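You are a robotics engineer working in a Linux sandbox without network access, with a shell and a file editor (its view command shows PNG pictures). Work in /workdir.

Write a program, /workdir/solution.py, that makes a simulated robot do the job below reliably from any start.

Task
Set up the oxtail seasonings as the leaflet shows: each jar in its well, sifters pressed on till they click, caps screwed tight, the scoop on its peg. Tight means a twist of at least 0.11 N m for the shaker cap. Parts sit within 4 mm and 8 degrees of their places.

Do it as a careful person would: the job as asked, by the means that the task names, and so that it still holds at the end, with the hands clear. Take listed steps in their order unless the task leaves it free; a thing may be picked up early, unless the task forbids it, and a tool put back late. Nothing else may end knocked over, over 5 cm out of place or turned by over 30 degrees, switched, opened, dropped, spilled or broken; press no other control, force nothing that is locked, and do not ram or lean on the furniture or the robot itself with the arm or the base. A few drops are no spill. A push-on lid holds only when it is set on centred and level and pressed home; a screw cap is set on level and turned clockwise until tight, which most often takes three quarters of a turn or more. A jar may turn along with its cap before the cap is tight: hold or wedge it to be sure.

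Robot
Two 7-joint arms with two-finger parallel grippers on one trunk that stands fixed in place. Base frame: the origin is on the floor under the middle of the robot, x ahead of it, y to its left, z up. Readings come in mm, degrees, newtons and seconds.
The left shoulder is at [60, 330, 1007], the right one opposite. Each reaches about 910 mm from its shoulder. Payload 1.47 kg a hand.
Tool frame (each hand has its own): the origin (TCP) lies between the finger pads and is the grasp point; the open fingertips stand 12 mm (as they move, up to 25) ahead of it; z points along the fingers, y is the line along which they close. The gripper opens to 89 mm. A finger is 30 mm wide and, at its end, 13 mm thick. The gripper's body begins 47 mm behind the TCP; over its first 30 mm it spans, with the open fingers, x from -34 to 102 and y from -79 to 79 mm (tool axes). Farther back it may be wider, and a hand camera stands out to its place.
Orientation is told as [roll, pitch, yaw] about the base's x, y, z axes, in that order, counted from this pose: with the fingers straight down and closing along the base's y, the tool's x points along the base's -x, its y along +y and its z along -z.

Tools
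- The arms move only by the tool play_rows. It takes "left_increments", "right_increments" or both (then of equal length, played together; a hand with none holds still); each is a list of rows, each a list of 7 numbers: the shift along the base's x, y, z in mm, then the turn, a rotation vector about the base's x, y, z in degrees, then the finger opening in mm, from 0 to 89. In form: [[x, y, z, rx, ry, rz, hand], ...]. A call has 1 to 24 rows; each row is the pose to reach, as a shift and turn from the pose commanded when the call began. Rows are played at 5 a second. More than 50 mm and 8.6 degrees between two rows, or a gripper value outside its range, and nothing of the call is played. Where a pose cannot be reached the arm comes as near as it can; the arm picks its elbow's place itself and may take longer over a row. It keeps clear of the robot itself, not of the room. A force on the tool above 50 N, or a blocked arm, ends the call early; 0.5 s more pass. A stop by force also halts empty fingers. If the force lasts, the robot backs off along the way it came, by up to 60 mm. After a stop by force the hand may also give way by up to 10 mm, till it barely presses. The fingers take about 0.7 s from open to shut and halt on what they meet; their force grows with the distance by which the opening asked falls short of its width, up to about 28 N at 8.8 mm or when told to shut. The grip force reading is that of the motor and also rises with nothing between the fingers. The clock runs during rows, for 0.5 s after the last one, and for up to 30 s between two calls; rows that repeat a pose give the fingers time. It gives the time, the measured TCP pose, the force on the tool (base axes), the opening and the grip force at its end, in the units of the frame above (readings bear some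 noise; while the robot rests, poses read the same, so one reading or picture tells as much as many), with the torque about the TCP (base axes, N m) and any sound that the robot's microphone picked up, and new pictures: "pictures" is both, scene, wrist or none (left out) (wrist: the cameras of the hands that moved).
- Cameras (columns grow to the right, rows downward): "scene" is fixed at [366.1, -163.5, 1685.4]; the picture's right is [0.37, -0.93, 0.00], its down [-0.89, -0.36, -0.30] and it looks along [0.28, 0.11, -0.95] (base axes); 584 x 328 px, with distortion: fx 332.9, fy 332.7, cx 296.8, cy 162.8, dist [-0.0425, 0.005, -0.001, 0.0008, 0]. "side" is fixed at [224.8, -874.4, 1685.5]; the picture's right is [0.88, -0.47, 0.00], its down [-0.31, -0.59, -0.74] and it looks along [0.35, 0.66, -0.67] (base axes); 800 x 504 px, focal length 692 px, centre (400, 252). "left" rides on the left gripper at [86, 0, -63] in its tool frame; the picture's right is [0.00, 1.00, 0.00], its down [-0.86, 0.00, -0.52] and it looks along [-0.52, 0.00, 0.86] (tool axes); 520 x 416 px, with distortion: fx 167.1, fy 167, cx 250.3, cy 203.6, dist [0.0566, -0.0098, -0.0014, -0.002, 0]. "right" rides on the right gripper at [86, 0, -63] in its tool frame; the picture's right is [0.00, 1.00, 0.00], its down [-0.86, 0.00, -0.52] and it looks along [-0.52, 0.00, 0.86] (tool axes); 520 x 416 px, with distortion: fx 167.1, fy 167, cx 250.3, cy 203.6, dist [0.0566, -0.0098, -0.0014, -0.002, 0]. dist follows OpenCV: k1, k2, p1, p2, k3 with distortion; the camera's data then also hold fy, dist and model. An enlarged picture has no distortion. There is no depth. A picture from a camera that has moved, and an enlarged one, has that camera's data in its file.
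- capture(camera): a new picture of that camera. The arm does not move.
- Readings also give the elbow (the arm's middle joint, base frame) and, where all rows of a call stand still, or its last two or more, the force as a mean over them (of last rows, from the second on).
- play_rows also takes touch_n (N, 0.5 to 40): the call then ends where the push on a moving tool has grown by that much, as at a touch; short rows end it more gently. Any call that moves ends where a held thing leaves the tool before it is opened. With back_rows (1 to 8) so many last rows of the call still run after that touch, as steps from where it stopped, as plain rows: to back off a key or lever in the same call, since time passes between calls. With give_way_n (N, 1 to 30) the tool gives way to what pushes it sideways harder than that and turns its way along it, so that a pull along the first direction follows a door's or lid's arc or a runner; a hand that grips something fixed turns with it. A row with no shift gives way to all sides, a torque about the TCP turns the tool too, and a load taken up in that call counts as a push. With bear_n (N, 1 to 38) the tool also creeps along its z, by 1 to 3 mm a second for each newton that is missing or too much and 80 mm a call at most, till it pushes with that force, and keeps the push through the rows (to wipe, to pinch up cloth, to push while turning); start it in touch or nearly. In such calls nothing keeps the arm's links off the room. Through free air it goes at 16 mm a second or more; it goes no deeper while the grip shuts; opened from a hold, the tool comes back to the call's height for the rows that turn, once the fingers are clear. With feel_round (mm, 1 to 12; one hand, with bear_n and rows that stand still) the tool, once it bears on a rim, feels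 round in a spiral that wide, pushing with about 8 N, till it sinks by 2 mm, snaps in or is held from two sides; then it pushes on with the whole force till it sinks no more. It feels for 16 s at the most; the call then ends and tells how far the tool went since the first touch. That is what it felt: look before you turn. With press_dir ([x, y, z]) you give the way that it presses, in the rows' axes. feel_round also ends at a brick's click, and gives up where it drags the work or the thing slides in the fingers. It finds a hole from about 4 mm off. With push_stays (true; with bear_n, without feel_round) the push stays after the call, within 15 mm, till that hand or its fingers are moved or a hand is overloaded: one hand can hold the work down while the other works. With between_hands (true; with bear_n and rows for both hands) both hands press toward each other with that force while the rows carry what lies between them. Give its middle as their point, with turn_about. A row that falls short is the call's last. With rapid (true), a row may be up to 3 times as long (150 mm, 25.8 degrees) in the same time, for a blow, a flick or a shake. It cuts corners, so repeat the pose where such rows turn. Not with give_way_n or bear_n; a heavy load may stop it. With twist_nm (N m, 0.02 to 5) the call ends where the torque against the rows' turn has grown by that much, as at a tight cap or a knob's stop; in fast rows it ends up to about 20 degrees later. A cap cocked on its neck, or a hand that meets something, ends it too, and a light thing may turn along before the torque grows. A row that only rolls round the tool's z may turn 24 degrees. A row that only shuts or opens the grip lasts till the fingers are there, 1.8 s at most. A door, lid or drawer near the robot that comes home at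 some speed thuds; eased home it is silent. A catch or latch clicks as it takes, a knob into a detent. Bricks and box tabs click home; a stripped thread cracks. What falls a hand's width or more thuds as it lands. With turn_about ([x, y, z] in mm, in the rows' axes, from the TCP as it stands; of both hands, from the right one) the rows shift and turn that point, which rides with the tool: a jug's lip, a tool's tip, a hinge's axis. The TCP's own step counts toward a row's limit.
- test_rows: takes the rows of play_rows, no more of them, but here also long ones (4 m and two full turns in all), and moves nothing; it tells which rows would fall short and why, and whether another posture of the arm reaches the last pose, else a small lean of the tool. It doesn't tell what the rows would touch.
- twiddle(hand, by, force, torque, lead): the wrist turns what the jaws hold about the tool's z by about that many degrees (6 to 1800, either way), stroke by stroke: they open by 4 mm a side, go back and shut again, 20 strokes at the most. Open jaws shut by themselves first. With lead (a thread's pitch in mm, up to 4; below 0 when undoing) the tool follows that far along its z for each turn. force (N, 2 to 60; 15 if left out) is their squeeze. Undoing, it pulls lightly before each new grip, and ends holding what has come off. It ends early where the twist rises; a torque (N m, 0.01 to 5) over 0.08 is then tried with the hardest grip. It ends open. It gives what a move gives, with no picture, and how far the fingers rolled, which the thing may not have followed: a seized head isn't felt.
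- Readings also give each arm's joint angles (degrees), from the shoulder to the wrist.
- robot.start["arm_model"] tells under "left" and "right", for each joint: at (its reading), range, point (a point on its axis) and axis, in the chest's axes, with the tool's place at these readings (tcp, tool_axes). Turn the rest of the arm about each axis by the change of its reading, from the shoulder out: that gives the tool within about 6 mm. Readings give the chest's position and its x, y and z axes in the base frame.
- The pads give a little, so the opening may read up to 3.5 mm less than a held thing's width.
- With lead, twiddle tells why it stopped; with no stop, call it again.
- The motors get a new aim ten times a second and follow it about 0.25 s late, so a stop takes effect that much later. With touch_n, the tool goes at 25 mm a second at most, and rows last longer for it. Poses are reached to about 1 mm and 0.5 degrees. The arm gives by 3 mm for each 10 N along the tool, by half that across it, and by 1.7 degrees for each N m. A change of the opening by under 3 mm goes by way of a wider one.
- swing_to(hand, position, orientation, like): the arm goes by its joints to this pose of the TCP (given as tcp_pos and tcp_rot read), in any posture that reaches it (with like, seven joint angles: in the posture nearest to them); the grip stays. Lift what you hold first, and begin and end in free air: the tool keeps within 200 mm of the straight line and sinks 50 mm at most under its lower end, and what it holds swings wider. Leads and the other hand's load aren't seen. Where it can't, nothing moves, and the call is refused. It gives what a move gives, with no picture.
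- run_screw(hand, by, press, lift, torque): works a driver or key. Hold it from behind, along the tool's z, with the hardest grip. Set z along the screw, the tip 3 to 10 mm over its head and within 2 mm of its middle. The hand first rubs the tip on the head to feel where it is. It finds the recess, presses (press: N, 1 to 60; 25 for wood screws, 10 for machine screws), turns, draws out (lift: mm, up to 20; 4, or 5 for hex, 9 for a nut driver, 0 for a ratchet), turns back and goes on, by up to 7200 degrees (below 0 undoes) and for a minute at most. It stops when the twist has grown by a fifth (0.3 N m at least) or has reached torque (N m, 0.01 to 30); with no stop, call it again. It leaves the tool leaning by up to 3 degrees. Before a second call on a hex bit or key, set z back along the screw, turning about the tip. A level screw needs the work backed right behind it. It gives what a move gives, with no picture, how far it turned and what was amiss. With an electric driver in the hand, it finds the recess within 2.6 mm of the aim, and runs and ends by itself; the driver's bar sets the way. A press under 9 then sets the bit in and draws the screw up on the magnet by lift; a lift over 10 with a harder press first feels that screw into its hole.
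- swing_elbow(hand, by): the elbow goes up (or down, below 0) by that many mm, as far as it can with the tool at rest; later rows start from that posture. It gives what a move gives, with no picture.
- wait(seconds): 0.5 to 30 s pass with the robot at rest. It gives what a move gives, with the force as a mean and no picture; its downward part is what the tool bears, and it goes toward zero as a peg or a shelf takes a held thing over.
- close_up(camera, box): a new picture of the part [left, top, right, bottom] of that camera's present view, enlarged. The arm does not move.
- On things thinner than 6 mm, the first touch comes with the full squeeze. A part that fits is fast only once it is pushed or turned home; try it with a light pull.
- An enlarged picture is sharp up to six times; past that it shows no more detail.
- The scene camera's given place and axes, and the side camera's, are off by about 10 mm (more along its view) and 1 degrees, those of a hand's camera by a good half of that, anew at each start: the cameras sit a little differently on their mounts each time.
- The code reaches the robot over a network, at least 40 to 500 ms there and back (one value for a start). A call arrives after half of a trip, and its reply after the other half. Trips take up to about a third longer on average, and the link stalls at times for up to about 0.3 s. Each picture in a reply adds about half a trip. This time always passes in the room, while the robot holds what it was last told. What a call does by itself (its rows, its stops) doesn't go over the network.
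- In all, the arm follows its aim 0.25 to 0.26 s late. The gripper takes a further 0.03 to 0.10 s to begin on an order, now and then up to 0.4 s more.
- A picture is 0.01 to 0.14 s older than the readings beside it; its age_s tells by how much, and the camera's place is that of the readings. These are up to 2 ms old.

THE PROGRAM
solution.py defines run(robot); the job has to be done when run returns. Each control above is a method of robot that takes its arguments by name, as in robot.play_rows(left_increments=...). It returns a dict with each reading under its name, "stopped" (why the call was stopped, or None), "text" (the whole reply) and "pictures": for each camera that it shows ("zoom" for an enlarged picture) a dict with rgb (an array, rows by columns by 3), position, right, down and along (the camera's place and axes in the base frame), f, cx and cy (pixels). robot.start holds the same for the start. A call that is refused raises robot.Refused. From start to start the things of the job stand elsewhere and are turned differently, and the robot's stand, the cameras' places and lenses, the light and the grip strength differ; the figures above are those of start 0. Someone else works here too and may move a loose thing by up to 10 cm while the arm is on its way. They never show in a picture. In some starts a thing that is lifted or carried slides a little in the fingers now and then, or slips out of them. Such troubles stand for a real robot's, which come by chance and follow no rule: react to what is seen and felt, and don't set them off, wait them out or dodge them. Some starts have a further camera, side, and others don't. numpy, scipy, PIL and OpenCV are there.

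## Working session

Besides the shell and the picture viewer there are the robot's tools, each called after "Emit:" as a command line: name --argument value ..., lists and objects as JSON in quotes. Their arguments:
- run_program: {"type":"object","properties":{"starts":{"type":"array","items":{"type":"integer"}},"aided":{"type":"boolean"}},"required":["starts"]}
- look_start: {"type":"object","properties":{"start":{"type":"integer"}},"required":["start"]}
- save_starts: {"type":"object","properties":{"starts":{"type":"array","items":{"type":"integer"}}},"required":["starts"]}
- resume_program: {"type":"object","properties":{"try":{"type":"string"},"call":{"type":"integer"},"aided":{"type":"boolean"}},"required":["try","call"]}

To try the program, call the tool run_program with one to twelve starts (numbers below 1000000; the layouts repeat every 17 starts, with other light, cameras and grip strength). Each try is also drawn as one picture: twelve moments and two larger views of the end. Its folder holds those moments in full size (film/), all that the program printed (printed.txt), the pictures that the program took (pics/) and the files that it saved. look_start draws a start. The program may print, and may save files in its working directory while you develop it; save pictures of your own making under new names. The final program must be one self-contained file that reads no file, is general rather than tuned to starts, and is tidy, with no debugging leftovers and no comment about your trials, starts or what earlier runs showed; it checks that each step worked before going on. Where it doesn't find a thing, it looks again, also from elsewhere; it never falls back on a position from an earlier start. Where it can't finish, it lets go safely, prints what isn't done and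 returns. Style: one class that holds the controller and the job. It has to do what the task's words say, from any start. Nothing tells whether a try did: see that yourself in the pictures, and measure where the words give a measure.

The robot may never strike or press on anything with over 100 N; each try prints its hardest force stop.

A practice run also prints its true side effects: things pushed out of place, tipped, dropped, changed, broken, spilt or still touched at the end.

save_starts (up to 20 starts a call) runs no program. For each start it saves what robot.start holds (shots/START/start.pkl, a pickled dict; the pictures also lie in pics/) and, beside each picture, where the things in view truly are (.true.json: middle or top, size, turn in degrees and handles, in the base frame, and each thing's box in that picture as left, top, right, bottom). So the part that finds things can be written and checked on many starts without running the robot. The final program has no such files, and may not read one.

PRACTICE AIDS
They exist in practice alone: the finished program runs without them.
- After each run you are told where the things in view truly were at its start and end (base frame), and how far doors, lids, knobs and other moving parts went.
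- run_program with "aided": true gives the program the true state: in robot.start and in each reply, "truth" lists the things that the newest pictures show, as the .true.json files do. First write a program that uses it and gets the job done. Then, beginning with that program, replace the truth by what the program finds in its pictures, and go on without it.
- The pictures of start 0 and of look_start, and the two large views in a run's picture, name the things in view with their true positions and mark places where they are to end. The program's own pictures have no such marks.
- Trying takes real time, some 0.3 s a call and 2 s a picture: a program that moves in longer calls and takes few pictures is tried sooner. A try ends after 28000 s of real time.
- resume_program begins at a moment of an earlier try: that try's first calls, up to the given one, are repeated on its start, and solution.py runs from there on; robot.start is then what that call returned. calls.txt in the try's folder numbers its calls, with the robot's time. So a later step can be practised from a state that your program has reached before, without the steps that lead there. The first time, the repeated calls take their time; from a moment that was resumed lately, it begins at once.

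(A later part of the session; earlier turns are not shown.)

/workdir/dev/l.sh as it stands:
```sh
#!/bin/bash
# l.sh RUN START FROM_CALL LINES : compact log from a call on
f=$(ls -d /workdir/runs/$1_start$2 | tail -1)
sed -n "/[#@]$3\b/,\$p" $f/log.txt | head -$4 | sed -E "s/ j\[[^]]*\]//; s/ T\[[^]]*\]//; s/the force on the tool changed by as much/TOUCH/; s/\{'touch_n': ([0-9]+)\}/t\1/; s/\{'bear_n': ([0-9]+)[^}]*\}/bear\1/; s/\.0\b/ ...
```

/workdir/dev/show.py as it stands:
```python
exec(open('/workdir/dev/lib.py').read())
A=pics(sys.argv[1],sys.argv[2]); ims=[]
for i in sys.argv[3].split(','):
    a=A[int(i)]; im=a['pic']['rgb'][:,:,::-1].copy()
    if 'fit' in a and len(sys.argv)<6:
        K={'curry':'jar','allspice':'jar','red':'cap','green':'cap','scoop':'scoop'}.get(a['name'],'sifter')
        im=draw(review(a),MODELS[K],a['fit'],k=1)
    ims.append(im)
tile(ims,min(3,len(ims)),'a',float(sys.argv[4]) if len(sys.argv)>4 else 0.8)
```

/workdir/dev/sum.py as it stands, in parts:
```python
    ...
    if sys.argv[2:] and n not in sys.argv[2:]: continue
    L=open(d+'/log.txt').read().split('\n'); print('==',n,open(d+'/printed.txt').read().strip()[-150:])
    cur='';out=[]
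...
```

Emit:
run_program --starts '[114,115,116,117,118,119,120,121,122,123,124,125]'

```text
start 114: the program ran to its end; ended at 555 s after 281 calls; force stops 0; side effects: none; picture: runs/031_start114/film.png
truly, at the start (base frame, mm): square curry jar middle [625.0, 83.0, 790.0], turned 75.0 degrees; square allspice jar middle [542.0, 18.0, 790.0], turned -15.0 degrees; measuring scoop middle [665.0, 186.0, 749.0], turned 22.0 degrees; sifter middle [606.0, -303.0, 744.0], turned -80.0 degrees; shaker cap middle [607.0, -150.0, 751.0], turned -139.0 degrees; sifter middle [661.0, -383.0, 744.0], turned -148.0 degrees; shaker cap middle [620.0, -226.0, 751.0], turned 6.0 degrees; small curried oxtail piece middle [583.0, -598.0, 761.0], turned -70.0 degrees; large curried oxtail piece middle [587.0, -675.0, 761.0], turned 64.0 degrees; large curried oxtail piece middle [587.0, -524.0, 761.0], turned 131.0 degrees; butcher tray middle [620.0, -600.0, 747.0], turned -90.0 degrees; large curried oxtail piece middle [654.0, -600.0, 761.0], turned -3.0 degrees; small curried oxtail piece middle [654.0, -676.0, 761.0], turned -3.0 degrees; large curried oxtail piece middle [654.0, -525.0, 761.0], turned -70.0 degrees
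truly, at the end (base frame, mm): square curry jar middle [721.0, 4.0, 798.0], turned 179.0 degrees; square allspice jar middle [721.0, -84.0, 798.0], turned 88.0 degrees; measuring scoop middle [653.0, -40.0, 757.0], turned -90.0 degrees; sifter middle [721.0, -84.0, 847.0], turned 36.0 degrees; shaker cap middle [721.0, 4.0, 843.0], turned -34.0 degrees; sifter middle [721.0, 4.0, 847.0], turned -44.0 degrees; shaker cap middle [721.0, -84.0, 843.0], turned -70.0 degrees; large curried oxtail piece middle [587.0, -524.0, 761.0], turned 131.0 degrees; small curried oxtail piece middle [583.0, -598.0, 761.0], turned -70.0 degrees; pepper sauce pot middle [595.0, 590.0, 756.0], turned -90.0 degrees; large curried oxtail piece middle [587.0, -675.0, 761.0], turned 64.0 degrees; butcher tray middle [620.0, -600.0, 747.0], turned -90.0 degrees; large curried oxtail piece middle [654.0, -525.0, 761.0], turned -70.0 degrees
All steps are done.

start 115: the program ran to its end; ended at 885 s after 448 calls; force stops 0; side effects: none; picture: runs/031_start115/film.png
truly, at the start (base frame, mm): square curry jar middle [561.0, 114.0, 790.0], turned -103.0 degrees; square allspice jar middle [735.0, 298.0, 790.0], turned 27.0 degrees; measuring scoop middle [758.0, 170.0, 749.0], turned 109.0 degrees; sifter middle [604.0, -116.0, 744.0], turned -23.0 degrees; shaker cap middle [621.0, -234.0, 751.0], turned -84.0 degrees; sifter middle [762.0, -133.0, 744.0], turned 137.0 degrees; shaker cap middle [687.0, -188.0, 751.0], turned -86.0 degrees; pepper sauce pot middle [595.0, 690.0, 756.0], turned -90.0 degrees; large curried oxtail piece middle [586.0, -424.0, 761.0], turned 131.0 degrees
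truly, at the end (base frame, mm): square curry jar middle [721.0, 104.0, 798.0], turned -2.0 degrees; square allspice jar middle [721.0, 16.0, 798.0], turned 88.0 degrees; measuring scoop middle [653.0, 59.0, 757.0], turned -89.0 degrees; sifter middle [721.0, 104.0, 847.0], turned 74.0 degrees; shaker cap middle [721.0, 104.0, 843.0], turned 140.0 degrees; sifter middle [721.0, 16.0, 847.0], turned 179.0 degrees; shaker cap middle [721.0, 16.0, 843.0], turned -164.0 degrees; small curried oxtail piece middle [583.0, -498.0, 761.0], turned -70.0 degrees; large curried oxtail piece middle [586.0, -424.0, 761.0], turned 131.0 degrees; large curried oxtail piece middle [587.0, -575.0, 761.0], turned 64.0 degrees; butcher tray middle [620.0, -500.0, 747.0], turned -90.0 degrees; large curried oxtail piece middle [654.0, -500.0, 761.0], turned -3.0 degrees; pepper sauce pot middle [595.0, 690.0, 756.0], turned -90.0 degrees
All steps are done.

start 116: the program ran to its end; ended at 873 s after 416 calls; force stops 0; side effects: none; picture: runs/031_start116/film.png
truly, at the start (base frame, mm): square curry jar middle [555.0, 190.0, 790.0], turned -158.0 degrees; square allspice jar middle [816.0, 335.0, 790.0], turned -133.0 degrees; measuring scoop middle [712.0, 238.0, 749.0], turned -171.0 degrees; sifter middle [569.0, 60.0, 744.0], turned 45.0 degrees; shaker cap middle [771.0, -247.0, 751.0], turned 107.0 degrees; sifter middle [829.0, -2.0, 744.0], turned -7.0 degrees; shaker cap middle [642.0, -114.0, 751.0], turned 32.0 degrees; large curried oxtail piece middle [586.0, -424.0, 761.0], turned 131.0 degrees; large curried oxtail piece middle [654.0, -425.0, 761.0], turned -70.0 degrees
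truly, at the end (base frame, mm): square curry jar middle [721.0, 105.0, 798.0], turned -91.0 degrees; square allspice jar middle [721.0, 17.0, 798.0], turned 179.0 degrees; measuring scoop middle [653.0, 60.0, 757.0], turned -89.0 degrees; sifter middle [721.0, 17.0, 847.0], turned 101.0 degrees; shaker cap middle [721.0, 105.0, 843.0], turned 15.0 degrees; sifter middle [721.0, 105.0, 847.0], turned 172.0 degrees; shaker cap middle [721.0, 17.0, 843.0], turned -108.0 degrees; small curried oxtail piece middle [583.0, -498.0, 761.0], turned -70.0 degrees; large curried oxtail piece middle [586.0, -424.0, 761.0], turned 131.0 degrees; large curried oxtail piece middle [587.0, -575.0, 761.0], turned 64.0 degrees; butcher tray middle [620.0, -500.0, 747.0], turned -90.0 degrees; large curried oxtail piece middle [654.0, -500.0, 761.0], turned -3.0 degrees
All steps are done.

start 117: the program ran to its end; ended at 1181 s after 581 calls; force stops 0; side effects: none; picture: runs/031_start117/film.png
truly, at the start (base frame, mm): square curry jar middle [573.0, 59.0, 790.0], turned 162.0 degrees; square allspice jar middle [632.0, 255.0, 790.0], turned 66.0 degrees; measuring scoop middle [790.0, 231.0, 749.0], turned 32.0 degrees; sifter middle [706.0, -94.0, 744.0], turned 178.0 degrees; shaker cap middle [565.0, -114.0, 751.0], turned 23.0 degrees; sifter middle [757.0, -187.0, 744.0], turned 22.0 degrees; shaker cap middle [679.0, -246.0, 751.0], turned 169.0 degrees; pepper sauce pot middle [595.0, 690.0, 756.0], turned -90.0 degrees; large curried oxtail piece middle [586.0, -424.0, 761.0], turned 131.0 degrees; large curried oxtail piece middle [654.0, -425.0, 761.0], turned -70.0 degrees; small curried oxtail piece middle [583.0, -498.0, 761.0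], turned -70.0 degrees; butcher tray middle [620.0, -500.0, 747.0], turned -90.0 degrees; large curried oxtail piece middle [654.0, -500.0, 761.0], turned -3.0 degrees; large curried oxtail piece middle [587.0, -575.0, 761.0], turned 64.0 degrees
truly, at the end (base frame, mm): square curry jar middle [721.0, 104.0, 798.0], turned -92.0 degrees; square allspice jar middle [721.0, 16.0, 798.0], turned 179.0 degrees; measuring scoop middle [653.0, 60.0, 757.0], turned -90.0 degrees; sifter middle [721.0, 16.0, 847.0], turned -109.0 degrees; shaker cap middle [721.0, 104.0, 843.0], turned -23.0 degrees; sifter middle [721.0, 104.0, 847.0], turned 97.0 degrees; shaker cap middle [721.0, 16.0, 843.0], turned 93.0 degrees; small curried oxtail piece middle [583.0, -498.0, 761.0], turned -70.0 degrees; large curried oxtail piece middle [586.0, -424.0, 761.0], turned 131.0 degrees; large curried oxtail piece middle [587.0, -575.0, 761.0], turned 64.0 degrees; butcher tray middle [620.0, -500.0, 747.0], turned -90.0 degrees; pepper sauce pot middle [595.0, 690.0, 756.0], turned -90.0 degrees; large curried oxtail piece middle [654.0, -500.0, 761.0], turned -3.0 degrees
All steps are done.

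start 118: the program ran to its end; ended at 602 s after 282 calls; force stops 0; side effects: none; picture: runs/031_start118/film.png
truly, at the start (base frame, mm): square curry jar middle [707.0, 247.0, 790.0], turned 66.0 degrees; square allspice jar middle [779.0, 141.0, 790.0], turned -66.0 degrees; measuring scoop middle [600.0, 112.0, 749.0], turned -130.0 degrees; sifter middle [790.0, -194.0, 744.0], turned -144.0 degrees; shaker cap middle [683.0, -270.0, 751.0], turned -173.0 degrees; sifter middle [559.0, -223.0, 744.0], turned -125.0 degrees; shaker cap middle [571.0, -135.0, 751.0], turned -114.0 degrees; large curried oxtail piece middle [587.0, -524.0, 761.0], turned 131.0 degrees; large curried oxtail piece middle [654.0, -525.0, 761.0], turned -70.0 degrees
truly, at the end (base frame, mm): square curry jar middle [721.0, 4.0, 798.0], turned 89.0 degrees; square allspice jar middle [721.0, -84.0, 798.0], turned -1.0 degrees; measuring scoop middle [654.0, -41.0, 757.0], turned -89.0 degrees; sifter middle [721.0, -84.0, 847.0], turned -130.0 degrees; shaker cap middle [721.0, 4.0, 843.0], turned 98.0 degrees; sifter middle [721.0, 4.0, 847.0], turned -49.0 degrees; shaker cap middle [721.0, -84.0, 843.0], turned 170.0 degrees; large curried oxtail piece middle [587.0, -524.0, 761.0], turned 131.0 degrees; small curried oxtail piece middle [583.0, -598.0, 761.0], turned -70.0 degrees; pepper sauce pot middle [595.0, 590.0, 756.0], turned -90.0 degrees; large curried oxtail piece middle [587.0, -675.0, 761.0], turned 64.0 degrees; butcher tray middle [620.0, -600.0, 747.0], turned -90.0 degrees; large curried oxtail piece middle [654.0, -525.0, 761.0], turned -70.0 degrees
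All steps are done.

start 119: the program ran to its end; ended at 662 s after 316 calls; force stops 0; side effects: none; picture: runs/031_start119/film.png
truly, at the start (base frame, mm): square curry jar middle [563.0, -100.0, 790.0], turned 85.0 degrees; square allspice jar middle [813.0, 41.0, 790.0], turned 12.0 degrees; measuring scoop middle [736.0, 124.0, 749.0], turned 165.0 degrees; sifter middle [831.0, -115.0, 744.0], turned -103.0 degrees; shaker cap middle [689.0, -263.0, 751.0], turned -156.0 degrees; sifter middle [654.0, -339.0, 744.0], turned 106.0 degrees; shaker cap middle [571.0, -186.0, 751.0], turned 116.0 degrees; large curried oxtail piece middle [587.0, -524.0, 761.0], turned 131.0 degrees; large curried oxtail piece middle [654.0, -525.0, 761.0], turned -70.0 degrees; small curried oxtail piece middle [583.0, -598.0, 761.0], turned -70.0 degrees
truly, at the end (base frame, mm): square curry jar middle [721.0, 4.0, 798.0], turned 178.0 degrees; square allspice jar middle [721.0, -84.0, 798.0], turned -2.0 degrees; measuring scoop middle [654.0, -53.0, 760.0], turned -104.0 degrees; sifter middle [721.0, -84.0, 847.0], turned -133.0 degrees; shaker cap middle [721.0, 4.0, 843.0], turned 78.0 degrees; sifter middle [721.0, 4.0, 847.0], turned -150.0 degrees; shaker cap middle [721.0, -84.0, 843.0], turned 56.0 degrees; large curried oxtail piece middle [587.0, -524.0, 761.0], turned 131.0 degrees; small curried oxtail piece middle [583.0, -598.0, 761.0], turned -70.0 degrees; pepper sauce pot middle [595.0, 590.0, 756.0], turned -90.0 degrees; large curried oxtail piece middle [587.0, -675.0, 761.0], turned 64.0 degrees; butcher tray middle [620.0, -600.0, 747.0], turned -90.0 degrees; large curried oxtail piece middle [654.0, -525.0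, 761.0], turned -70.0 degrees
Not done: the scoop on its peg

start 120: the program ran to its end; ended at 12326 s after 3007 calls; force stops 0; side effects: sh spoon on the floor; picture: runs/031_start120/film.png
truly, at the start (base frame, mm): square curry jar middle [575.0, 53.0, 790.0], turned 82.0 degrees; square allspice jar middle [606.0, 275.0, 790.0], turned 136.0 degrees; measuring scoop middle [802.0, -16.0, 749.0], turned -65.0 degrees; sifter middle [565.0, 166.0, 744.0], turned -21.0 degrees; shaker cap middle [612.0, -79.0, 751.0], turned -174.0 degrees; sifter middle [553.0, -155.0, 744.0], turned -39.0 degrees; shaker cap middle [699.0, 227.0, 751.0], turned -120.0 degrees; large curried oxtail piece middle [586.0, -424.0, 761.0], turned 131.0 degrees; large curried oxtail piece middle [654.0, -425.0, 761.0], turned -70.0 degrees
truly, at the end (base frame, mm): square curry jar middle [721.0, 104.0, 798.0], turned 179.0 degrees; square allspice jar middle [721.0, 16.0, 798.0], turned 178.0 degrees; measuring scoop middle [515.0, 807.0, 9.0], turned 106.0 degrees; sifter middle [721.0, 104.0, 847.0], turned 98.0 degrees; shaker cap middle [721.0, 104.0, 843.0], turned 135.0 degrees; shaker cap middle [721.0, 16.0, 843.0], turned 73.0 degrees; small curried oxtail piece middle [583.0, -498.0, 761.0], turned -70.0 degrees; large curried oxtail piece middle [586.0, -424.0, 761.0], turned 131.0 degrees; large curried oxtail piece middle [587.0, -575.0, 761.0], turned 64.0 degrees; butcher tray middle [620.0, -500.0, 747.0], turned -90.0 degrees; large curried oxtail piece middle [654.0, -500.0, 761.0], turned -3.0 degrees
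Not done: the scoop on its peg

start 121: the program ran to its end; ended at 611 s after 291 calls; force stops 0; side effects: none; picture: runs/031_start121/film.png
truly, at the start (base frame, mm): square curry jar middle [638.0, 242.0, 790.0], turned -121.0 degrees; square allspice jar middle [728.0, 268.0, 790.0], turned -13.0 degrees; measuring scoop middle [570.0, 51.0, 749.0], turned -86.0 degrees; sifter middle [859.0, -173.0, 744.0], turned -180.0 degrees; shaker cap middle [697.0, -313.0, 751.0], turned 64.0 degrees; sifter middle [605.0, -255.0, 744.0], turned -84.0 degrees; shaker cap middle [571.0, -115.0, 751.0], turned 92.0 degrees; pepper sauce pot middle [595.0, 690.0, 756.0], turned -90.0 degrees; large curried oxtail piece middle [587.0, -575.0, 761.0], turned 64.0 degrees; small curried oxtail piece middle [583.0, -498.0, 761.0], turned -70.0 degrees; large curried oxtail piece middle [586.0, -424.0, 761.0], turned 131.0 degrees; butcher tray middle [620.0, -500.0, 747.0], turned -90.0 degrees; small curried oxtail piece middle [654.0, -576.0, 761.0], turned -3.0 degrees; large curried oxtail piece middle [654.0, -500.0, 761.0], turned -3.0 degrees; large curried oxtail piece middle [654.0, -425.0, 761.0], turned -70.0 degrees
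truly, at the end (base frame, mm): square curry jar middle [721.0, 104.0, 798.0], turned -92.0 degrees; square allspice jar middle [721.0, 16.0, 798.0], turned 89.0 degrees; measuring scoop middle [655.0, 59.0, 757.0], turned -90.0 degrees; sifter middle [721.0, 16.0, 847.0], turned 180.0 degrees; shaker cap middle [721.0, 104.0, 843.0], turned 2.0 degrees; sifter middle [721.0, 104.0, 847.0], turned 35.0 degrees; shaker cap middle [721.0, 16.0, 843.0], turned 16.0 degrees; small curried oxtail piece middle [583.0, -498.0, 761.0], turned -70.0 degrees; large curried oxtail piece middle [586.0, -424.0, 761.0], turned 131.0 degrees; large curried oxtail piece middle [587.0, -575.0, 761.0], turned 64.0 degrees; butcher tray middle [620.0, -500.0, 747.0], turned -90.0 degrees; pepper sauce pot middle [595.0, 690.0, 756.0], turned -90.0 degrees; large curried oxtail piece middle [654.0, -500.0, 761.0], turned -3.0 degrees
All steps are done.

start 122: the program ran to its end; ended at 764 s after 376 calls; force stops 0; side effects: none; picture: runs/031_start122/film.png
truly, at the start (base frame, mm): square curry jar middle [552.0, 228.0, 790.0], turned 135.0 degrees; square allspice jar middle [687.0, 418.0, 790.0], turned 152.0 degrees; measuring scoop middle [657.0, -22.0, 749.0], turned 128.0 degrees; sifter middle [740.0, -150.0, 744.0], turned 142.0 degrees; shaker cap middle [551.0, -10.0, 751.0], turned 32.0 degrees; sifter middle [610.0, -216.0, 744.0], turned -56.0 degrees; shaker cap middle [798.0, -22.0, 751.0], turned 99.0 degrees; pepper sauce pot middle [595.0, 790.0, 756.0], turned -90.0 degrees; large curried oxtail piece middle [586.0, -324.0, 761.0], turned 131.0 degrees
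truly, at the end (base frame, mm): square curry jar middle [722.0, 204.0, 798.0], turned 91.0 degrees; square allspice jar middle [721.0, 116.0, 798.0], turned 88.0 degrees; measuring scoop middle [653.0, 158.0, 757.0], turned -89.0 degrees; sifter middle [721.0, 116.0, 847.0], turned -145.0 degrees; shaker cap middle [722.0, 204.0, 843.0], turned -103.0 degrees; sifter middle [722.0, 204.0, 847.0], turned -102.0 degrees; shaker cap middle [721.0, 116.0, 843.0], turned -83.0 degrees; large curried oxtail piece middle [587.0, -475.0, 761.0], turned 64.0 degrees; small curried oxtail piece middle [583.0, -398.0, 761.0], turned -70.0 degrees; large curried oxtail piece middle [586.0, -324.0, 761.0], turned 131.0 degrees; butcher tray middle [620.0, -400.0, 747.0], turned -90.0 degrees; small curried oxtail piece middle [654.0, -476.0, 761.0], turned -3.0 degrees
All steps are done.

start 123: the program ran to its end; ended at 648 s after 268 calls; force stops 0; side effects: none; picture: runs/031_start123/film.png
truly, at the start (base frame, mm): square curry jar middle [575.0, 50.0, 790.0], turned -106.0 degrees; square allspice jar middle [613.0, 331.0, 790.0], turned -137.0 degrees; measuring scoop middle [716.0, 354.0, 749.0], turned 79.0 degrees; sifter middle [622.0, -30.0, 744.0], turned 30.0 degrees; shaker cap middle [718.0, -124.0, 751.0], turned 89.0 degrees; sifter middle [717.0, -39.0, 744.0], turned 171.0 degrees; shaker cap middle [653.0, -139.0, 751.0], turned 179.0 degrees
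truly, at the end (base frame, mm): square curry jar middle [721.0, 155.0, 798.0], turned -92.0 degrees; square allspice jar middle [721.0, 66.0, 798.0], turned -92.0 degrees; measuring scoop middle [653.0, 110.0, 757.0], turned -89.0 degrees; sifter middle [721.0, 155.0, 847.0], turned 74.0 degrees; shaker cap middle [721.0, 155.0, 843.0], turned -168.0 degrees; sifter middle [721.0, 66.0, 847.0], turned -144.0 degrees; shaker cap middle [721.0, 66.0, 843.0], turned 57.0 degrees; large curried oxtail piece middle [587.0, -525.0, 761.0], turned 64.0 degrees; small curried oxtail piece middle [583.0, -448.0, 761.0], turned -70.0 degrees; large curried oxtail piece middle [586.0, -374.0, 761.0], turned 131.0 degrees; butcher tray middle [620.0, -450.0, 747.0], turned -90.0 degrees; small curried oxtail piece middle [654.0, -526.0, 761.0], turned -3.0 degrees
All steps are done.

start 124: the program ran to its end; ended at 711 s after 311 calls; force stops 0; side effects: none; picture: runs/031_start124/film.png
truly, at the start (base frame, mm): square curry jar middle [578.0, 266.0, 790.0], turned 60.0 degrees; square allspice jar middle [826.0, 185.0, 790.0], turned 25.0 degrees; measuring scoop middle [710.0, -77.0, 749.0], turned 93.0 degrees; sifter middle [752.0, 237.0, 744.0], turned 104.0 degrees; shaker cap middle [560.0, 140.0, 751.0], turned -161.0 degrees; sifter middle [831.0, -60.0, 744.0], turned -4.0 degrees; shaker cap middle [607.0, -148.0, 751.0], turned 150.0 degrees; large curried oxtail piece middle [586.0, -375.0, 761.0], turned 131.0 degrees; large curried oxtail piece middle [654.0, -375.0, 761.0], turned -70.0 degrees
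truly, at the end (base frame, mm): square curry jar middle [721.0, 154.0, 798.0], turned -1.0 degrees; square allspice jar middle [721.0, 66.0, 798.0], turned -91.0 degrees; measuring scoop middle [654.0, 110.0, 757.0], turned -90.0 degrees; sifter middle [721.0, 154.0, 847.0], turned 89.0 degrees; shaker cap middle [721.0, 154.0, 843.0], turned 63.0 degrees; sifter middle [721.0, 66.0, 847.0], turned -21.0 degrees; shaker cap middle [721.0, 66.0, 843.0], turned -1.0 degrees; large curried oxtail piece middle [586.0, -525.0, 761.0], turned 64.0 degrees; small curried oxtail piece middle [582.0, -449.0, 761.0], turned -70.0 degrees; large curried oxtail piece middle [586.0, -375.0, 761.0], turned 131.0 degrees; butcher tray middle [620.0, -450.0, 747.0], turned -90.0 degrees; small curried oxtail piece middle [654.0, -526.0, 761.0], turned -3.0 degrees
All steps are done.

start 125: the program ran to its end; ended at 674 s after 323 calls; force stops 0; side effects: none; picture: runs/031_start125/film.png
truly, at the start (base frame, mm): square curry jar middle [581.0, 219.0, 790.0], turned 47.0 degrees; square allspice jar middle [695.0, 183.0, 790.0], turned 84.0 degrees; measuring scoop middle [563.0, -21.0, 749.0], turned -71.0 degrees; sifter middle [838.0, -49.0, 744.0], turned 9.0 degrees; shaker cap middle [729.0, -322.0, 751.0], turned -120.0 degrees; sifter middle [557.0, -194.0, 744.0], turned 80.0 degrees; shaker cap middle [717.0, -221.0, 751.0], turned 17.0 degrees; pepper sauce pot middle [595.0, 640.0, 756.0], turned -90.0 degrees; large curried oxtail piece middle [586.0, -474.0, 761.0], turned 131.0 degrees
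truly, at the end (base frame, mm): square curry jar middle [721.0, 54.0, 798.0], turned 89.0 degrees; square allspice jar middle [721.0, -34.0, 798.0], turned 179.0 degrees; measuring scoop middle [653.0, 8.0, 757.0], turned -89.0 degrees; sifter middle [721.0, -34.0, 847.0], turned 9.0 degrees; shaker cap middle [721.0, 54.0, 843.0], turned 165.0 degrees; sifter middle [721.0, 54.0, 847.0], turned 167.0 degrees; shaker cap middle [721.0, -34.0, 843.0], turned -74.0 degrees; large curried oxtail piece middle [586.0, -474.0, 761.0], turned 131.0 degrees; small curried oxtail piece middle [583.0, -548.0, 761.0], turned -70.0 degrees; large curried oxtail piece middle [587.0, -625.0, 761.0], turned 64.0 degrees; pepper sauce pot middle [595.0, 640.0, 756.0], turned -90.0 degrees; butcher tray middle [620.0, -550.0, 747.0], turned -90.0 degrees; large curried oxtail piece middle [654.0, -475.0, 761.0], turned -70.0 degrees
All steps are done.
```

```bash
cd /workdir; python3 dev/sum.py 031
```

```text
== 114 All steps are done.
  [scoop@253] p48 held 0.98 [3.1,0.6,-2.0] 1
== 115 All steps are done.
  [allspice@74] p26 held 0.85 [0.5,-0.2,11.6] 5; <hover False; <hover False; <hover False; <hover False; <hover False; <hover False; >set_down; <seat False; >survey; >feel_in
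  [red curry@205] p56 right red 0.00 REJ; <take False; >survey
  [scoop@335] >put_aside; LEFT #352; <take False; >survey
  [scoop@366] >put_aside; >set_down; <confirm False; <seat_scoop False; <seat_scoop False
== 116 All steps are done.
  [first sifter@54] >put_aside; >set_down
  [curry@75] p26 held 0.69 [6.6,1.2,-0.6] 2
  [first sifter curry@119] p34 held 0.94 [1.2,1.2,-5.8] 0; >feel_in; <seat_sifter False; >set_down; p35 held 1.00 [1.2,-0.3,1.7] 4; <confirm False; <seat False; >survey; <grasp False; <take False; >survey; >feel_in
  [scoop@384] <seat_scoop False
== 117 All steps are done.
  [curry@54] p22 held 0.85 [3.4,0.5,0.0] 1
  [allspice@74] p26 held 0.79 [1.2,0.8,5.3] 1
  [scoop@262] LEFT #278; <take False; >survey
  [scoop@291] >put_aside; >hand_over left @301; >set_down; p55 held 0.67 [2.3,0.3,-1.3] 6; <seat_scoop False; <seat_scoop False; <seat_scoop False; <seat_scoop False; <hover False; <seat_scoop False; >set_down; <seat False; >survey
  [scoop@445] >put_aside; >hand_over left @455; >set_down; p76 held 0.87 [-0.3,0.1,4.1] 5; <seat_scoop False; <seat_scoop False; <seat_scoop False; <seat_scoop False; <seat_scoop False
== 118 All steps are done.
  [curry@55] p22 held 0.93 [-0.2,-0.2,3.2] 3; >feel_in
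== 119 Not done: the scoop on its peg
  [red curry@140] p36 right red 0.16 REJ; <take False; >survey
  [scoop@264] p53 held 0.82 [-1.3,0.8,5.7] 2; <seat_scoop False; <seat_scoop False; LEFT #295; <hover False; <seat False; >survey
  [scoop@313] >put_aside; <put_aside False; <put False
== 120 Not done: the scoop on its peg
  [scoop@53] >put_aside; >set_down; p22 held 0.89 [-1.6,-0.2,-3.1] 17; <hover False; ! test left hand wou..(row 6: the arm is stretched; short by 54.0 mm and 0.0 degrees; no cle; ! test left hand wou..(row 15: the arm is stretched; short by 66.0 mm and 0.0 degrees; no cl; ! test left hand wou..(row 13: the arm is stretched; short by 61.0 mm and 0.0 degrees; no cl; ! test left hand wou..(row 13: the arm is stretched; 
  [curry@325] >survey; <survey False
  [allspice@584] >survey; <survey False
  [first sifter curry@845] >survey; <survey False
  [second sifter allspice@1103] >survey; <survey False
  [red curry@1354] >survey; <survey False; <seat_cap False; <seat_cap False
  [green allspice@1671] >survey
  [scoop@1848] >put_aside; p504 left scoop 0.50 REJ; <take False; >survey
  [scoop@1988] >put_aside; p544 left scoop 0.50 REJ; <take False; >survey
  [scoop@2114] >put_aside; p581 left scoop 0.50 REJ; <take False; >survey
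  [scoop@2249] >put_aside; <grasp False; <take False; >survey
  [scoop@2388] >put_aside; p659 left scoop 0.50 REJ; <take False; >survey
  [scoop@2523] >put_aside; p699 left scoop 0.50 REJ; <take False; >survey
  [scoop@2649] >put_aside; p736 left scoop 0.50 REJ; <take False; >survey; <survey False; >survey
  [scoop@3001] >put_aside; p838 left scoop 0.50 REJ; <take False; <put False
== 121 All steps are done.

== 122 All steps are done.
  [curry@54] p22 held 0.84 [-1.5,-1.1,4.1] 1; >feel_in
  [scoop@264] p48 held 0.95 [-8.8,-0.5,10.7] 5; <seat_scoop False; <seat_scoop False; <seat_scoop False; <seat_scoop False; <seat_scoop False; <seat_scoop False; >set_down; <confirm False; <seat False; >survey; p64 held 0.98 [5.3,-1.5,-3.5] 1
== 123 All steps are done.
  [red curry@135] p38 held 0.98 [3.4,-0.6,0.1] 2
== 124 All steps are done.
  [scoop@259] >put_aside; >set_down
== 125 All steps are done.
  [second sifter@56] >put_aside; >set_down
```

```bash
cd /workdir && ls -la --time-style=full-iso runs/031_start*/printed.txt | awk '{print $7,$9}' | sort | sed 's/\.[0-9]* runs.031_start/ /; s#/printed.txt##' | tr '\n' ';'; echo; dev/l.sh 031 120 53 60 | grep -v "examine scene" | cut -c1-200
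```

```text
16:59:33 114;16:59:37 121;16:59:42 118;16:59:55 123;17:00:23 125;17:00:50 124;17:03:49 119;17:04:29 116;17:04:58 122;17:07:51 115;17:10:49 117;22:34:56 120;
>put_aside scoop @53
>take scoop left [115,-40,-0] [-20,0,31.8] @53
  . 104s #55 l n20  at[776.8,29.4,1026.7] a[115,-40,0] e[0.3,-0.8,4.5,0.3] F[-0.6,0.2,1.5] w30.5 
  . 106s #56 l n6  at[781.5,28.8,876.2] a[115,-40,0] e[0.2,0.7,0.5,0.1] F[0.3,0,-0.2] w30.5 
  p20 examine left scoop 0.87 moved [0.2,0.9,0]  
  . 110s #58 l n7 t4 at[780.8,30.5,808] a[115,-40,0] e[0,-0.3,0,0.2] F[0.1,0.2,-0.1] w30.5 
  p21 examine left scoop 0.79 moved [-0.1,-0.1,0]  
>grasp scoop left [-20,0,32] [802,-16,739] @59
  . 113s #60 l n4 t4 at[787.5,14,786.7] a[115,-40,0] e[-0.7,-0.3,0.2,0.2] F[0,-0.1,0] w30.5 
  . 114s #61 l n4 t4 at[791.9,5.5,774.7] a[114,-40,0] e[-0.5,0.3,0,0.3] F[0,0,-0.1] w30.5 
  . 115s #62 l n3 t4 at[794,2.3,770.7] a[115,-40,0] e[0.4,-0.3,-0.5,0.3] F[0.4,-0.1,0.3] w30.5 
  . 117s #63 l n3  at[794,2.2,770.8] a[115,-40,0] e[0.3,-0.3,-0.2,0.2] F[0.1,-0.1,0] w15.9 
  . 119s #64 l n5  at[794.7,2.4,796.6] a[115,-40,0] e[1,-0.1,0.6,0.2] F[-0.3,0.1,0] w15.9 
>set_down left @64
>hover left [640,-220,739] 6 @64
  . 129s #66 l n16  at[640.3,-201.2,799.1] a[90,-40,0] e[0.3,-0.5,0.2,0.4] F[0,-0.4,-0.5] w15.9 
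  p22 held True 0.89 [-1.6,-0.2,-3.1] 17 prior  now 
  . 132s #68 l n5 t3 at[640.5,-195.3,783] a[90,-57,0] e[0.5,0.3,1.6,0.6] F[0.2,0,-0.2] w15.9  g,up to 7 N=
  ! 134s #69 l n3 t3 at[642.8,-198.4,787.3] a[89,-58,-1] e[2.8,-2.8,12.9,1] F[0,0.1,-0.2] w15.9  ,up to 33 N= r arm so far=33 N
  ! 135s #70 l n4 t3 at[646.4,-199.9,790.2] a[89,-58,-1] e[6.4,-4.3,20.8,1.6] F[0.7,0.3,-0.5] w15.9 the arm was blocked (forearm on somethin ,up to 58 N= r arm so far=57 N stops so far=1
<hover False
  ! test left hand would fall short: row 6 (row 6: the arm is stretched; short by 54 mm and 0 degrees; no clear posture reaches the last pose from here; it does with the tool turned by [-21,-21,0] 
  . 145s #73 l n20  at[529.2,50.4,1057.5] a[79,-37,-1] e[-1.4,2,-2.5,0.3] F[-0.2,-0.7,0] w15.9  g,up to 7 N= r arm so far=57 N stops so far=1
  . 150s #74 l n22  at[318.9,500.2,1056.6] a[60,0,0] e[-1.1,0.2,-3.4,0.3] F[-0.5,0.6,-0.2] w15.9  r arm so far=57 N stops so far=1
  ! test left hand would fall short: row 15,16 (row 15: the arm is stretched; short by 66 mm and 0 degrees; no clear posture reaches the last pose from here; it does with the tool turned by [-21,-21,
  ! test left hand would fall short: row 13 (row 13: the arm is stretched; short by 61 mm and 0 degrees; no clear posture reaches the last pose from here; it does with the tool turned by [-19,-23,0
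  ! test left hand would fall short: row 13 (row 13: the arm is stretched; short by 61 mm and 0 degrees; no clear posture reaches the last pose from here; it does with the tool turned by [-19,-23,0
  ! test left hand would fall short: row 15,16 (row 15: the arm is stretched; short by 86 mm and 0 degrees; no clear posture reaches the last pose from here; it does with the tool turned by [-22,-21,
  ! test left hand would fall short: row 15,16 (row 15: the arm is stretched; short by 86 mm and 0 degrees; no clear posture reaches the last pose from here; it does with the tool turned by [-22,-21,
  . 158s #80 l n20 t3 at[319.4,500.6,957.5] a[60,0,0] e[0.5,0.4,0,0.1] F[-0.3,0.3,-0.1] w15.9  r arm so far=57 N stops so far=1
  . 162s #81 l n20 t3 at[318.5,501.1,858.8] a[60,0,0] e[-0.4,0.9,0.3,0] F[-0.6,0.3,-0.8] w15.9  r arm so far=57 N stops so far=1
  . 167s #82 l n20 t3 at[319.2,500.8,759.5] a[60,0,0] e[0.3,0.6,0.1,0.1] F[-0.1,-0.1,0.2] w15.9  r arm so far=57 N stops so far=1
  . 168s #83 l n3 t3 at[319.1,500.5,754.5] a[60,0,0] e[0.2,0.3,0.1,0] F[0.1,0.3,-0.2] w15.9  r arm so far=57 N stops so far=1
  ! 169s #84 l n3  at[319.1,500.4,754.5] a[60,0,0] e[0,0,0,0] F[0,-0.1,-0.2] w27.4  heard=thud r arm so far=57 N stops so far=1
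  . 171s #85 l n6  at[319.2,500.8,814.9] a[60,0,0] e[0,0.6,0.4,0] F[0,-0.3,0.3] w27.4  r arm so far=57 N stops so far=1
>survey @85
  . 174s #87 l n9  at[319,499.9,1060.1] a[60,0,0] e[-1,-0.1,0.1,0.3] F[0.2,-0.2,-0.1] w27.4  r arm so far=57 N stops so far=1
>inspect scoop . . @94
  . 186s #96 r n16  at[496.6,-223.4,923.1] a[-55,0,0] e[-0.2,-0.4,-0.4,0.1] F[0.4,0.1,-0.7] w88.8  r arm so far=57 N stops so far=1
  . 190s #99 r n19  at[460.7,-235.4,919.6] a[-145,-10,0] e[-0.1,0.6,0.2,0.4] F[0.1,-0.1,0.1] w88.8  r arm so far=57 N stops so far=1
  . 195s #102 r n19  at[485.8,-206.7,923.4] a[125,0,0] e[0.5,-0.1,-0.1,0.2] F[0.2,-0.1,-0.1] w88.8  r arm so far=57 N stops so far=1
  p32 fallen scoop 0.48 [500.7,-227.6,770.7] tilt 81 
>inspect scoop . . @103
  . 230s #105 r n20  at[397.4,-363,1059.6] a[-142,0,0] e[0,0.1,-0.4,0.2] F[0,0.9,-0.2] w88.8  r arm so far=57 N stops so far=1
  . 234s #106 r n16  at[319.4,-500.1,1060] a[-60,0,0] e[-0.6,-0.1,0,0.2] F[0.1,-0.1,-0.1] w88.8  r arm so far=57 N stops so far=1
  . 238s #108 l n16  at[586.4,306.5,922.8] a[66,0,0] e[0.1,-0.4,-0.6,0.3] F[0.2,-0.2,-0.5] w88.9  r arm so far=57 N stops so far=1
  . 242s #111 l n19  at[549.9,312.6,919.8] a[157,-10,0] e[1.4,0.1,0.5,0.1] F[0.3,0.1,0.1] w88.9  r arm so far=57 N stops so far=1
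  . 247s #114 l n19  at[577.6,289,922.9] a[-114,0,0] e[-0.7,0.4,-0.5,0.4] F[-0.1,0.2,0.1] w88.9  r arm so far=57 N stops so far=1
  p35 fallen scoop 0.15 [592.5,315.2,757.9] tilt 7 
>inspect scoop . . @115
  . 282s #117 l n20  at[527.2,283.9,923.6] a[134,0,0] e[-0.2,0.4,0.2,0.2] F[0,-0.7,0.1] w88.9  r arm so far=57 N stops so far=1
  . 285s #118 l n14  at[496.3,280,923.3] a[62,0,0] e[0.6,-0.1,-0.1,0.2] F[0,-0.1,-0.1] w88.9  r arm so far=57 N stops so far=1
  . 290s #121 l n19  at[457.7,289,919.8] a[152,-10,0] e[-0.6,0.6,0.5,0.3] F[0.2,0.3,0] w88.9  r arm so far=57 N stops so far=1
  . 294s #124 l n19  at[486.4,262.2,923.1] a[-118,0,0] e[0.1,-0.2,-0.3,0.4] F[-0.1,-0.3,0.1] w88.9  r arm so far=57 N stops so far=1
```

```bash
cd /workdir && dev/l.sh 031 119 264 60 | grep -v "examine scene" | cut -c1-170
```

```text
>put scoop @264
>take scoop left [165,-5,-0] [-10.3,0,29.2] @264
  . 545s #266 r n20  at[342.8,-477.6,1059.5] a[-63,0,0] e[-0.7,-1.7,-0.5,0.2] F[-0.3,0.6,0] w59.9 
  . 546s #267 r n3  at[320.1,-501.4,1058.9] a[-60,0,0] e[0.1,-1.4,-1.1,0.2] F[-0.2,-0.4,-0.2] w59.9 
  . 551s #269 l n20  at[710.1,134.8,989.2] a[165,-5,0] e[-1,1.2,-1.3,0.2] F[0.4,0.2,0.4] w31.1 
  . 552s #270 l n5  at[741.3,125.2,883.2] a[165,-5,0] e[-0.3,0.8,-0.2,0.1] F[0.2,0.1,-0.4] w31.1 
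  p51 examine left scoop 0.73 moved [0.5,-1,0]  
  . 557s #272 l n7 t4 at[742.9,122,815.8] a[164,-5,0] e[1.1,-1.4,-0.6,0.2] F[0,0.2,-0.1] w31.1 
  p52 examine left scoop 0.81 moved [1,-0.5,0]  
>grasp scoop left [-10,0,29] [737,125,739] @273
  . 560s #274 l n4 t4 at[745.3,123.3,787.4] a[165,-5,0] e[0.1,0.9,-1.1,0.1] F[0.1,0.1,-0.1] w31.1 
  . 561s #275 l n3 t4 at[745.7,122.6,773.3] a[165,-5,0] e[-0.8,0.6,0.3,0.1] F[-0.1,0.1,-0.2] w31.1 
  . 562s #276 l n3 t4 at[746.8,121.7,769.2] a[165,-5,0] e[-0.1,-0.2,0.6,0.1] F[0,0.1,0] w31.1 
  . 564s #277 l n3  at[746.8,121.7,769.1] a[165,-5,0] e[0,-0.1,0.3,0.1] F[-0.1,0.2,-0.1] w16 
  . 566s #278 l n5  at[746.2,120.5,794.9] a[165,-5,0] e[-0.6,-1.3,1.1,0.1] F[-0.3,-0.1,-0.2] w16 
>seat left [654,-39,747] @278
>hover left [654,-39,747] 21 @278
  . 571s #280 l n20  at[596.8,-20.2,799.9] a[-95,-5,6] e[0.8,0.6,0.2,0.4] F[-0.4,-0.4,-0.6] w16 
  . 572s #281 l n5  at[650.8,-29.6,819.3] a[-89,-5,6] e[0.1,-0.4,-0.4,0.2] F[0.1,0,0.1] w16 
  p53 held True 0.82 [-1.3,0.8,5.7] 2 prior  now 
  . 576s #283 l n3 t3 at[649.4,-26.4,815.1] a[-90,-3,6] e[-0.3,0.5,0.2,0.4] F[-0.3,0.2,-0.2] w16 
  . 577s #284 l n3 t3 at[650.3,-26.1,807.6] a[-90,-3,5] e[0.6,0.8,-0.3,0.3] F[0,-0.3,-0.5] w16 
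  . 579s #285 l n3 t3 at[649.7,-27,803.2] a[-90,-3,5] e[0,-0.1,0.3,0.3] F[0.2,0,0.1] w16 
>seat_scoop left [654,-39,747] @285
  ! 580s #286 l n10 t3 at[649.5,-28.6,794.2] a[-90,-3,6] e[-0.2,-1.7,19.3,0.5] F[0.6,-0.7,0] w16 TOUCH
<seat_scoop False
  . 582s #287 l n5  at[649.6,-26.6,811.4] a[-90,-3,6] e[0.1,2,0.5,0.2] F[0,0,-0.1] w16 
>hover left [654,-39,747] 21 @287
  . 583s #289 l n4  at[649.1,-27.3,824.6] a[-90,-2,6] e[-0.6,-0.4,-0.3,0.3] F[-0.1,0.3,-0.4] w16 
  p54 held True 0.79 [0.3,0.1,-0.1] 0 prior  now 
  . 587s #291 l n3 t3 at[649.1,-27.5,815.2] a[-90,-2,6] e[-0.5,-0.3,0.4,0.3] F[0,0.2,-0.3] w16 
  . 588s #292 l n3 t3 at[649.8,-26.7,808.1] a[-90,-3,5] e[0.2,0.5,0.3,0.5] F[0.2,0.1,0] w16 
  . 589s #293 l n3 t3 at[649.7,-27.7,802.3] a[-90,-3,6] e[0.1,-0.5,-0.5,0.4] F[0,-0.2,0] w16 
>seat_scoop left [654,-39,747] @293
  ! 590s #294 l n9 t3 at[650.5,-25.9,796.8] a[-90,-3,6] e[0.9,1.3,22,0.5] F[-0.4,-0.5,1.2] w16 TOUCH
<seat_scoop False
  ! 592s #295 l n5  at[649.3,-26.2,807.9] a[-90,-3,6] e[-1.2,-0.3,-2.8,0.1] F[-0.5,-0.3,0.1] w0 the held thing left the tool; the comman
>hover left [654,-38,747] 21 @295
  . 593s #297 l n4  at[649.8,-26.5,824.7] a[-90,-3,5] e[0.2,-0.5,-0.1,0.3] F[-0.1,0.2,-0.1] w0 
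  . 595s #298 l n5  at[650.8,-27.1,865] a[-90,-3,5] e[1,-0.6,0.3,0] F[-0.1,0,0.1] w0 
<hover False
<seat False
>survey @298
  . 600s #300 l n20  at[510.6,192.9,1059] a[-178,-2,3] e[-2.4,0.4,-1,0.2] F[0,1.1,-0.3] w0 
  . 604s #301 l n20  at[327.6,486.8,1060.1] a[66,0,0] e[-1.6,1.5,0.1,0.3] F[-0.2,-0.1,-0.4] w0 
  . 606s #302 l n3  at[318.9,501.2,1059.9] a[60,0,0] e[-1.1,1.2,-0.1,0.4] F[-0.1,0.5,-0.2] w0 
  ! swing left [-28.6,-32.8,-3.3,131.5,-1.8,81.5,-151.2] None
>inspect scoop . . @304
  . 614s #306 r n21  at[651.2,-54.8,936.9] a[-44,0,0] e[0.1,0.8,-1.4,0.1] F[0.4,0,-0.5] w88.8 
  . 619s #309 r n19  at[619.9,-73.7,936.1] a[-134,-10,0] e[-0.1,-0.5,1.7,0.1] F[-0.4,-0.1,-0.1] w88.8 
  . 624s #312 r n19  at[637.3,-42.6,938.5] a[136,0,0] e[0.5,-1,0.2,0.2] F[-0.2,-0.3,0] w88.8 
  p58 fallen scoop 0.85 [652.9,-50.9,755.4] tilt 15 
>put_aside scoop @313
<put_aside False
<put False
  . 659s #315 r n20  at[443.4,-320.1,1060.2] a[-124,0,0] e[-1.3,0.2,0.2,0.3] F[-0.1,0.4,0.6] w88.8 
  . 662s #316 r n13  at[319.5,-500.3,1060.1] a[-60,0,0] e[-0.5,-0.3,0.1,0.3] F[-0.3,-0.1,-0.1] w88.8 
```

```bash
cd /workdir && grep -n "held\|confirm\|fallen" runs/031_start117/log.txt | sed -n '12,60p' | cut -c1-120; dev/l.sh 031 117 270 10 | cut -c1-170;  dev/l.sh 031 115 344 10 | cut -c1-170
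```

```text
234:>confirm right green [721,18,835] @228
286:  ! 569s #278 l n5  at[814.0,248.1,796.1] a[-148,-25,0] e[-0.2,0.7,-40.8,0.1] F[-1.1,0.2,-0.2] T[-0.02,-0.02,0.0] w0
295:  p51 fallen scoop 0.81 [793.7,236.3,746.3] tilt 180 
331:  p55 held True 0.67 [2.3,0.3,-1.3] 6 prior  now 
338:>confirm right scoop [560,60,740] @331
359:  p59 held True 0.89 [-2.5,0.7,-2.8] 2 prior  now 
369:  p60 held True 0.86 [-0.1,-0.1,0.0] 0 prior  now 
379:  p61 held True 0.81 [0.0,0.0,0.1] 0 prior  now 
389:  p62 held True 0.79 [-0.1,0.0,0.1] 0 prior  now 
399:  p63 held True 0.82 [0.1,0.1,-0.1] 0 prior  now 
407:  p64 held True 0.84 [-0.1,0.0,0.1] 0 prior  now 
418:  p65 held True 0.81 [0.1,0.0,-0.2] 0 prior  now 
425:  p66 held True 0.80 [0.1,0.0,-0.2] 0 prior  now 
432:  p67 held True 0.79 [-0.1,0.0,0.1] 0 prior  now 
440:  p68 held True 0.82 [0.1,-0.1,0.0] 0 prior  now 
460:  p72 fallen scoop 0.78 [567.4,56.9,746.9] tilt 180 
495:  p76 held True 0.87 [-0.3,0.1,4.1] 5 prior  now 
502:>confirm right scoop [560,60,740] @484
524:  p80 held True 0.91 [0.0,0.7,0.1] 0 prior  now 
542:  p81 held True 0.88 [-0.1,0.0,0.3] 0 prior  now 
560:  p82 held True 0.91 [0.0,0.0,0.1] 0 prior  now 
570:  p83 held True 0.94 [0.0,0.0,0.0] 0 prior  now 
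588:  p84 held True 0.94 [0.0,0.0,0.0] 0 prior  now 
598:  p85 held True 0.89 [0.0,0.0,-0.1] 0 prior  now 
608:>confirm left scoop [654,61,748] @577
```

```bash
cd /workdir && grep -n "  p5[0-9] \|  p7[0-9] " runs/031_start117/log.txt | cut -c1-100 | head -30; python3 dev/show.py 031 117 49,50,51,55,56,59,70,71,72,76,77,80 0.8
```

```text
295:  p51 fallen scoop 0.81 [793.7,236.3,746.3] tilt 180 
299:  p52 examine left scoop 0.72 moved [-0.7,-0.7,0.0]  
301:  p53 examine left scoop 0.73 moved [-4.1,-2.4,0.0]  
331:  p55 held True 0.67 [2.3,0.3,-1.3] 6 prior  now 
339:  p56 examine right scoop 0.61 moved [-0.2,2.1,0.0]  
346:  p57 examine left scoop 0.69 moved [0.0,2.3,0.0]  
348:  p58 examine left scoop 0.61 moved [-0.4,-5.1,0.0]  
359:  p59 held True 0.89 [-2.5,0.7,-2.8] 2 prior  now 
460:  p72 fallen scoop 0.78 [567.4,56.9,746.9] tilt 180 
464:  p73 examine left scoop 0.76 moved [-0.1,0.0,0.0]  
466:  p74 examine left scoop 0.53 moved [0.5,0.2,0.0]  
495:  p76 held True 0.87 [-0.3,0.1,4.1] 5 prior  now 
503:  p77 examine right scoop 0.92 moved [1.9,1.5,0.0]  
511:  p78 examine left scoop 0.93 moved [-0.2,-0.5,0.0]  
513:  p79 examine left scoop 0.82 moved [-0.1,-0.3,0.0]  
```

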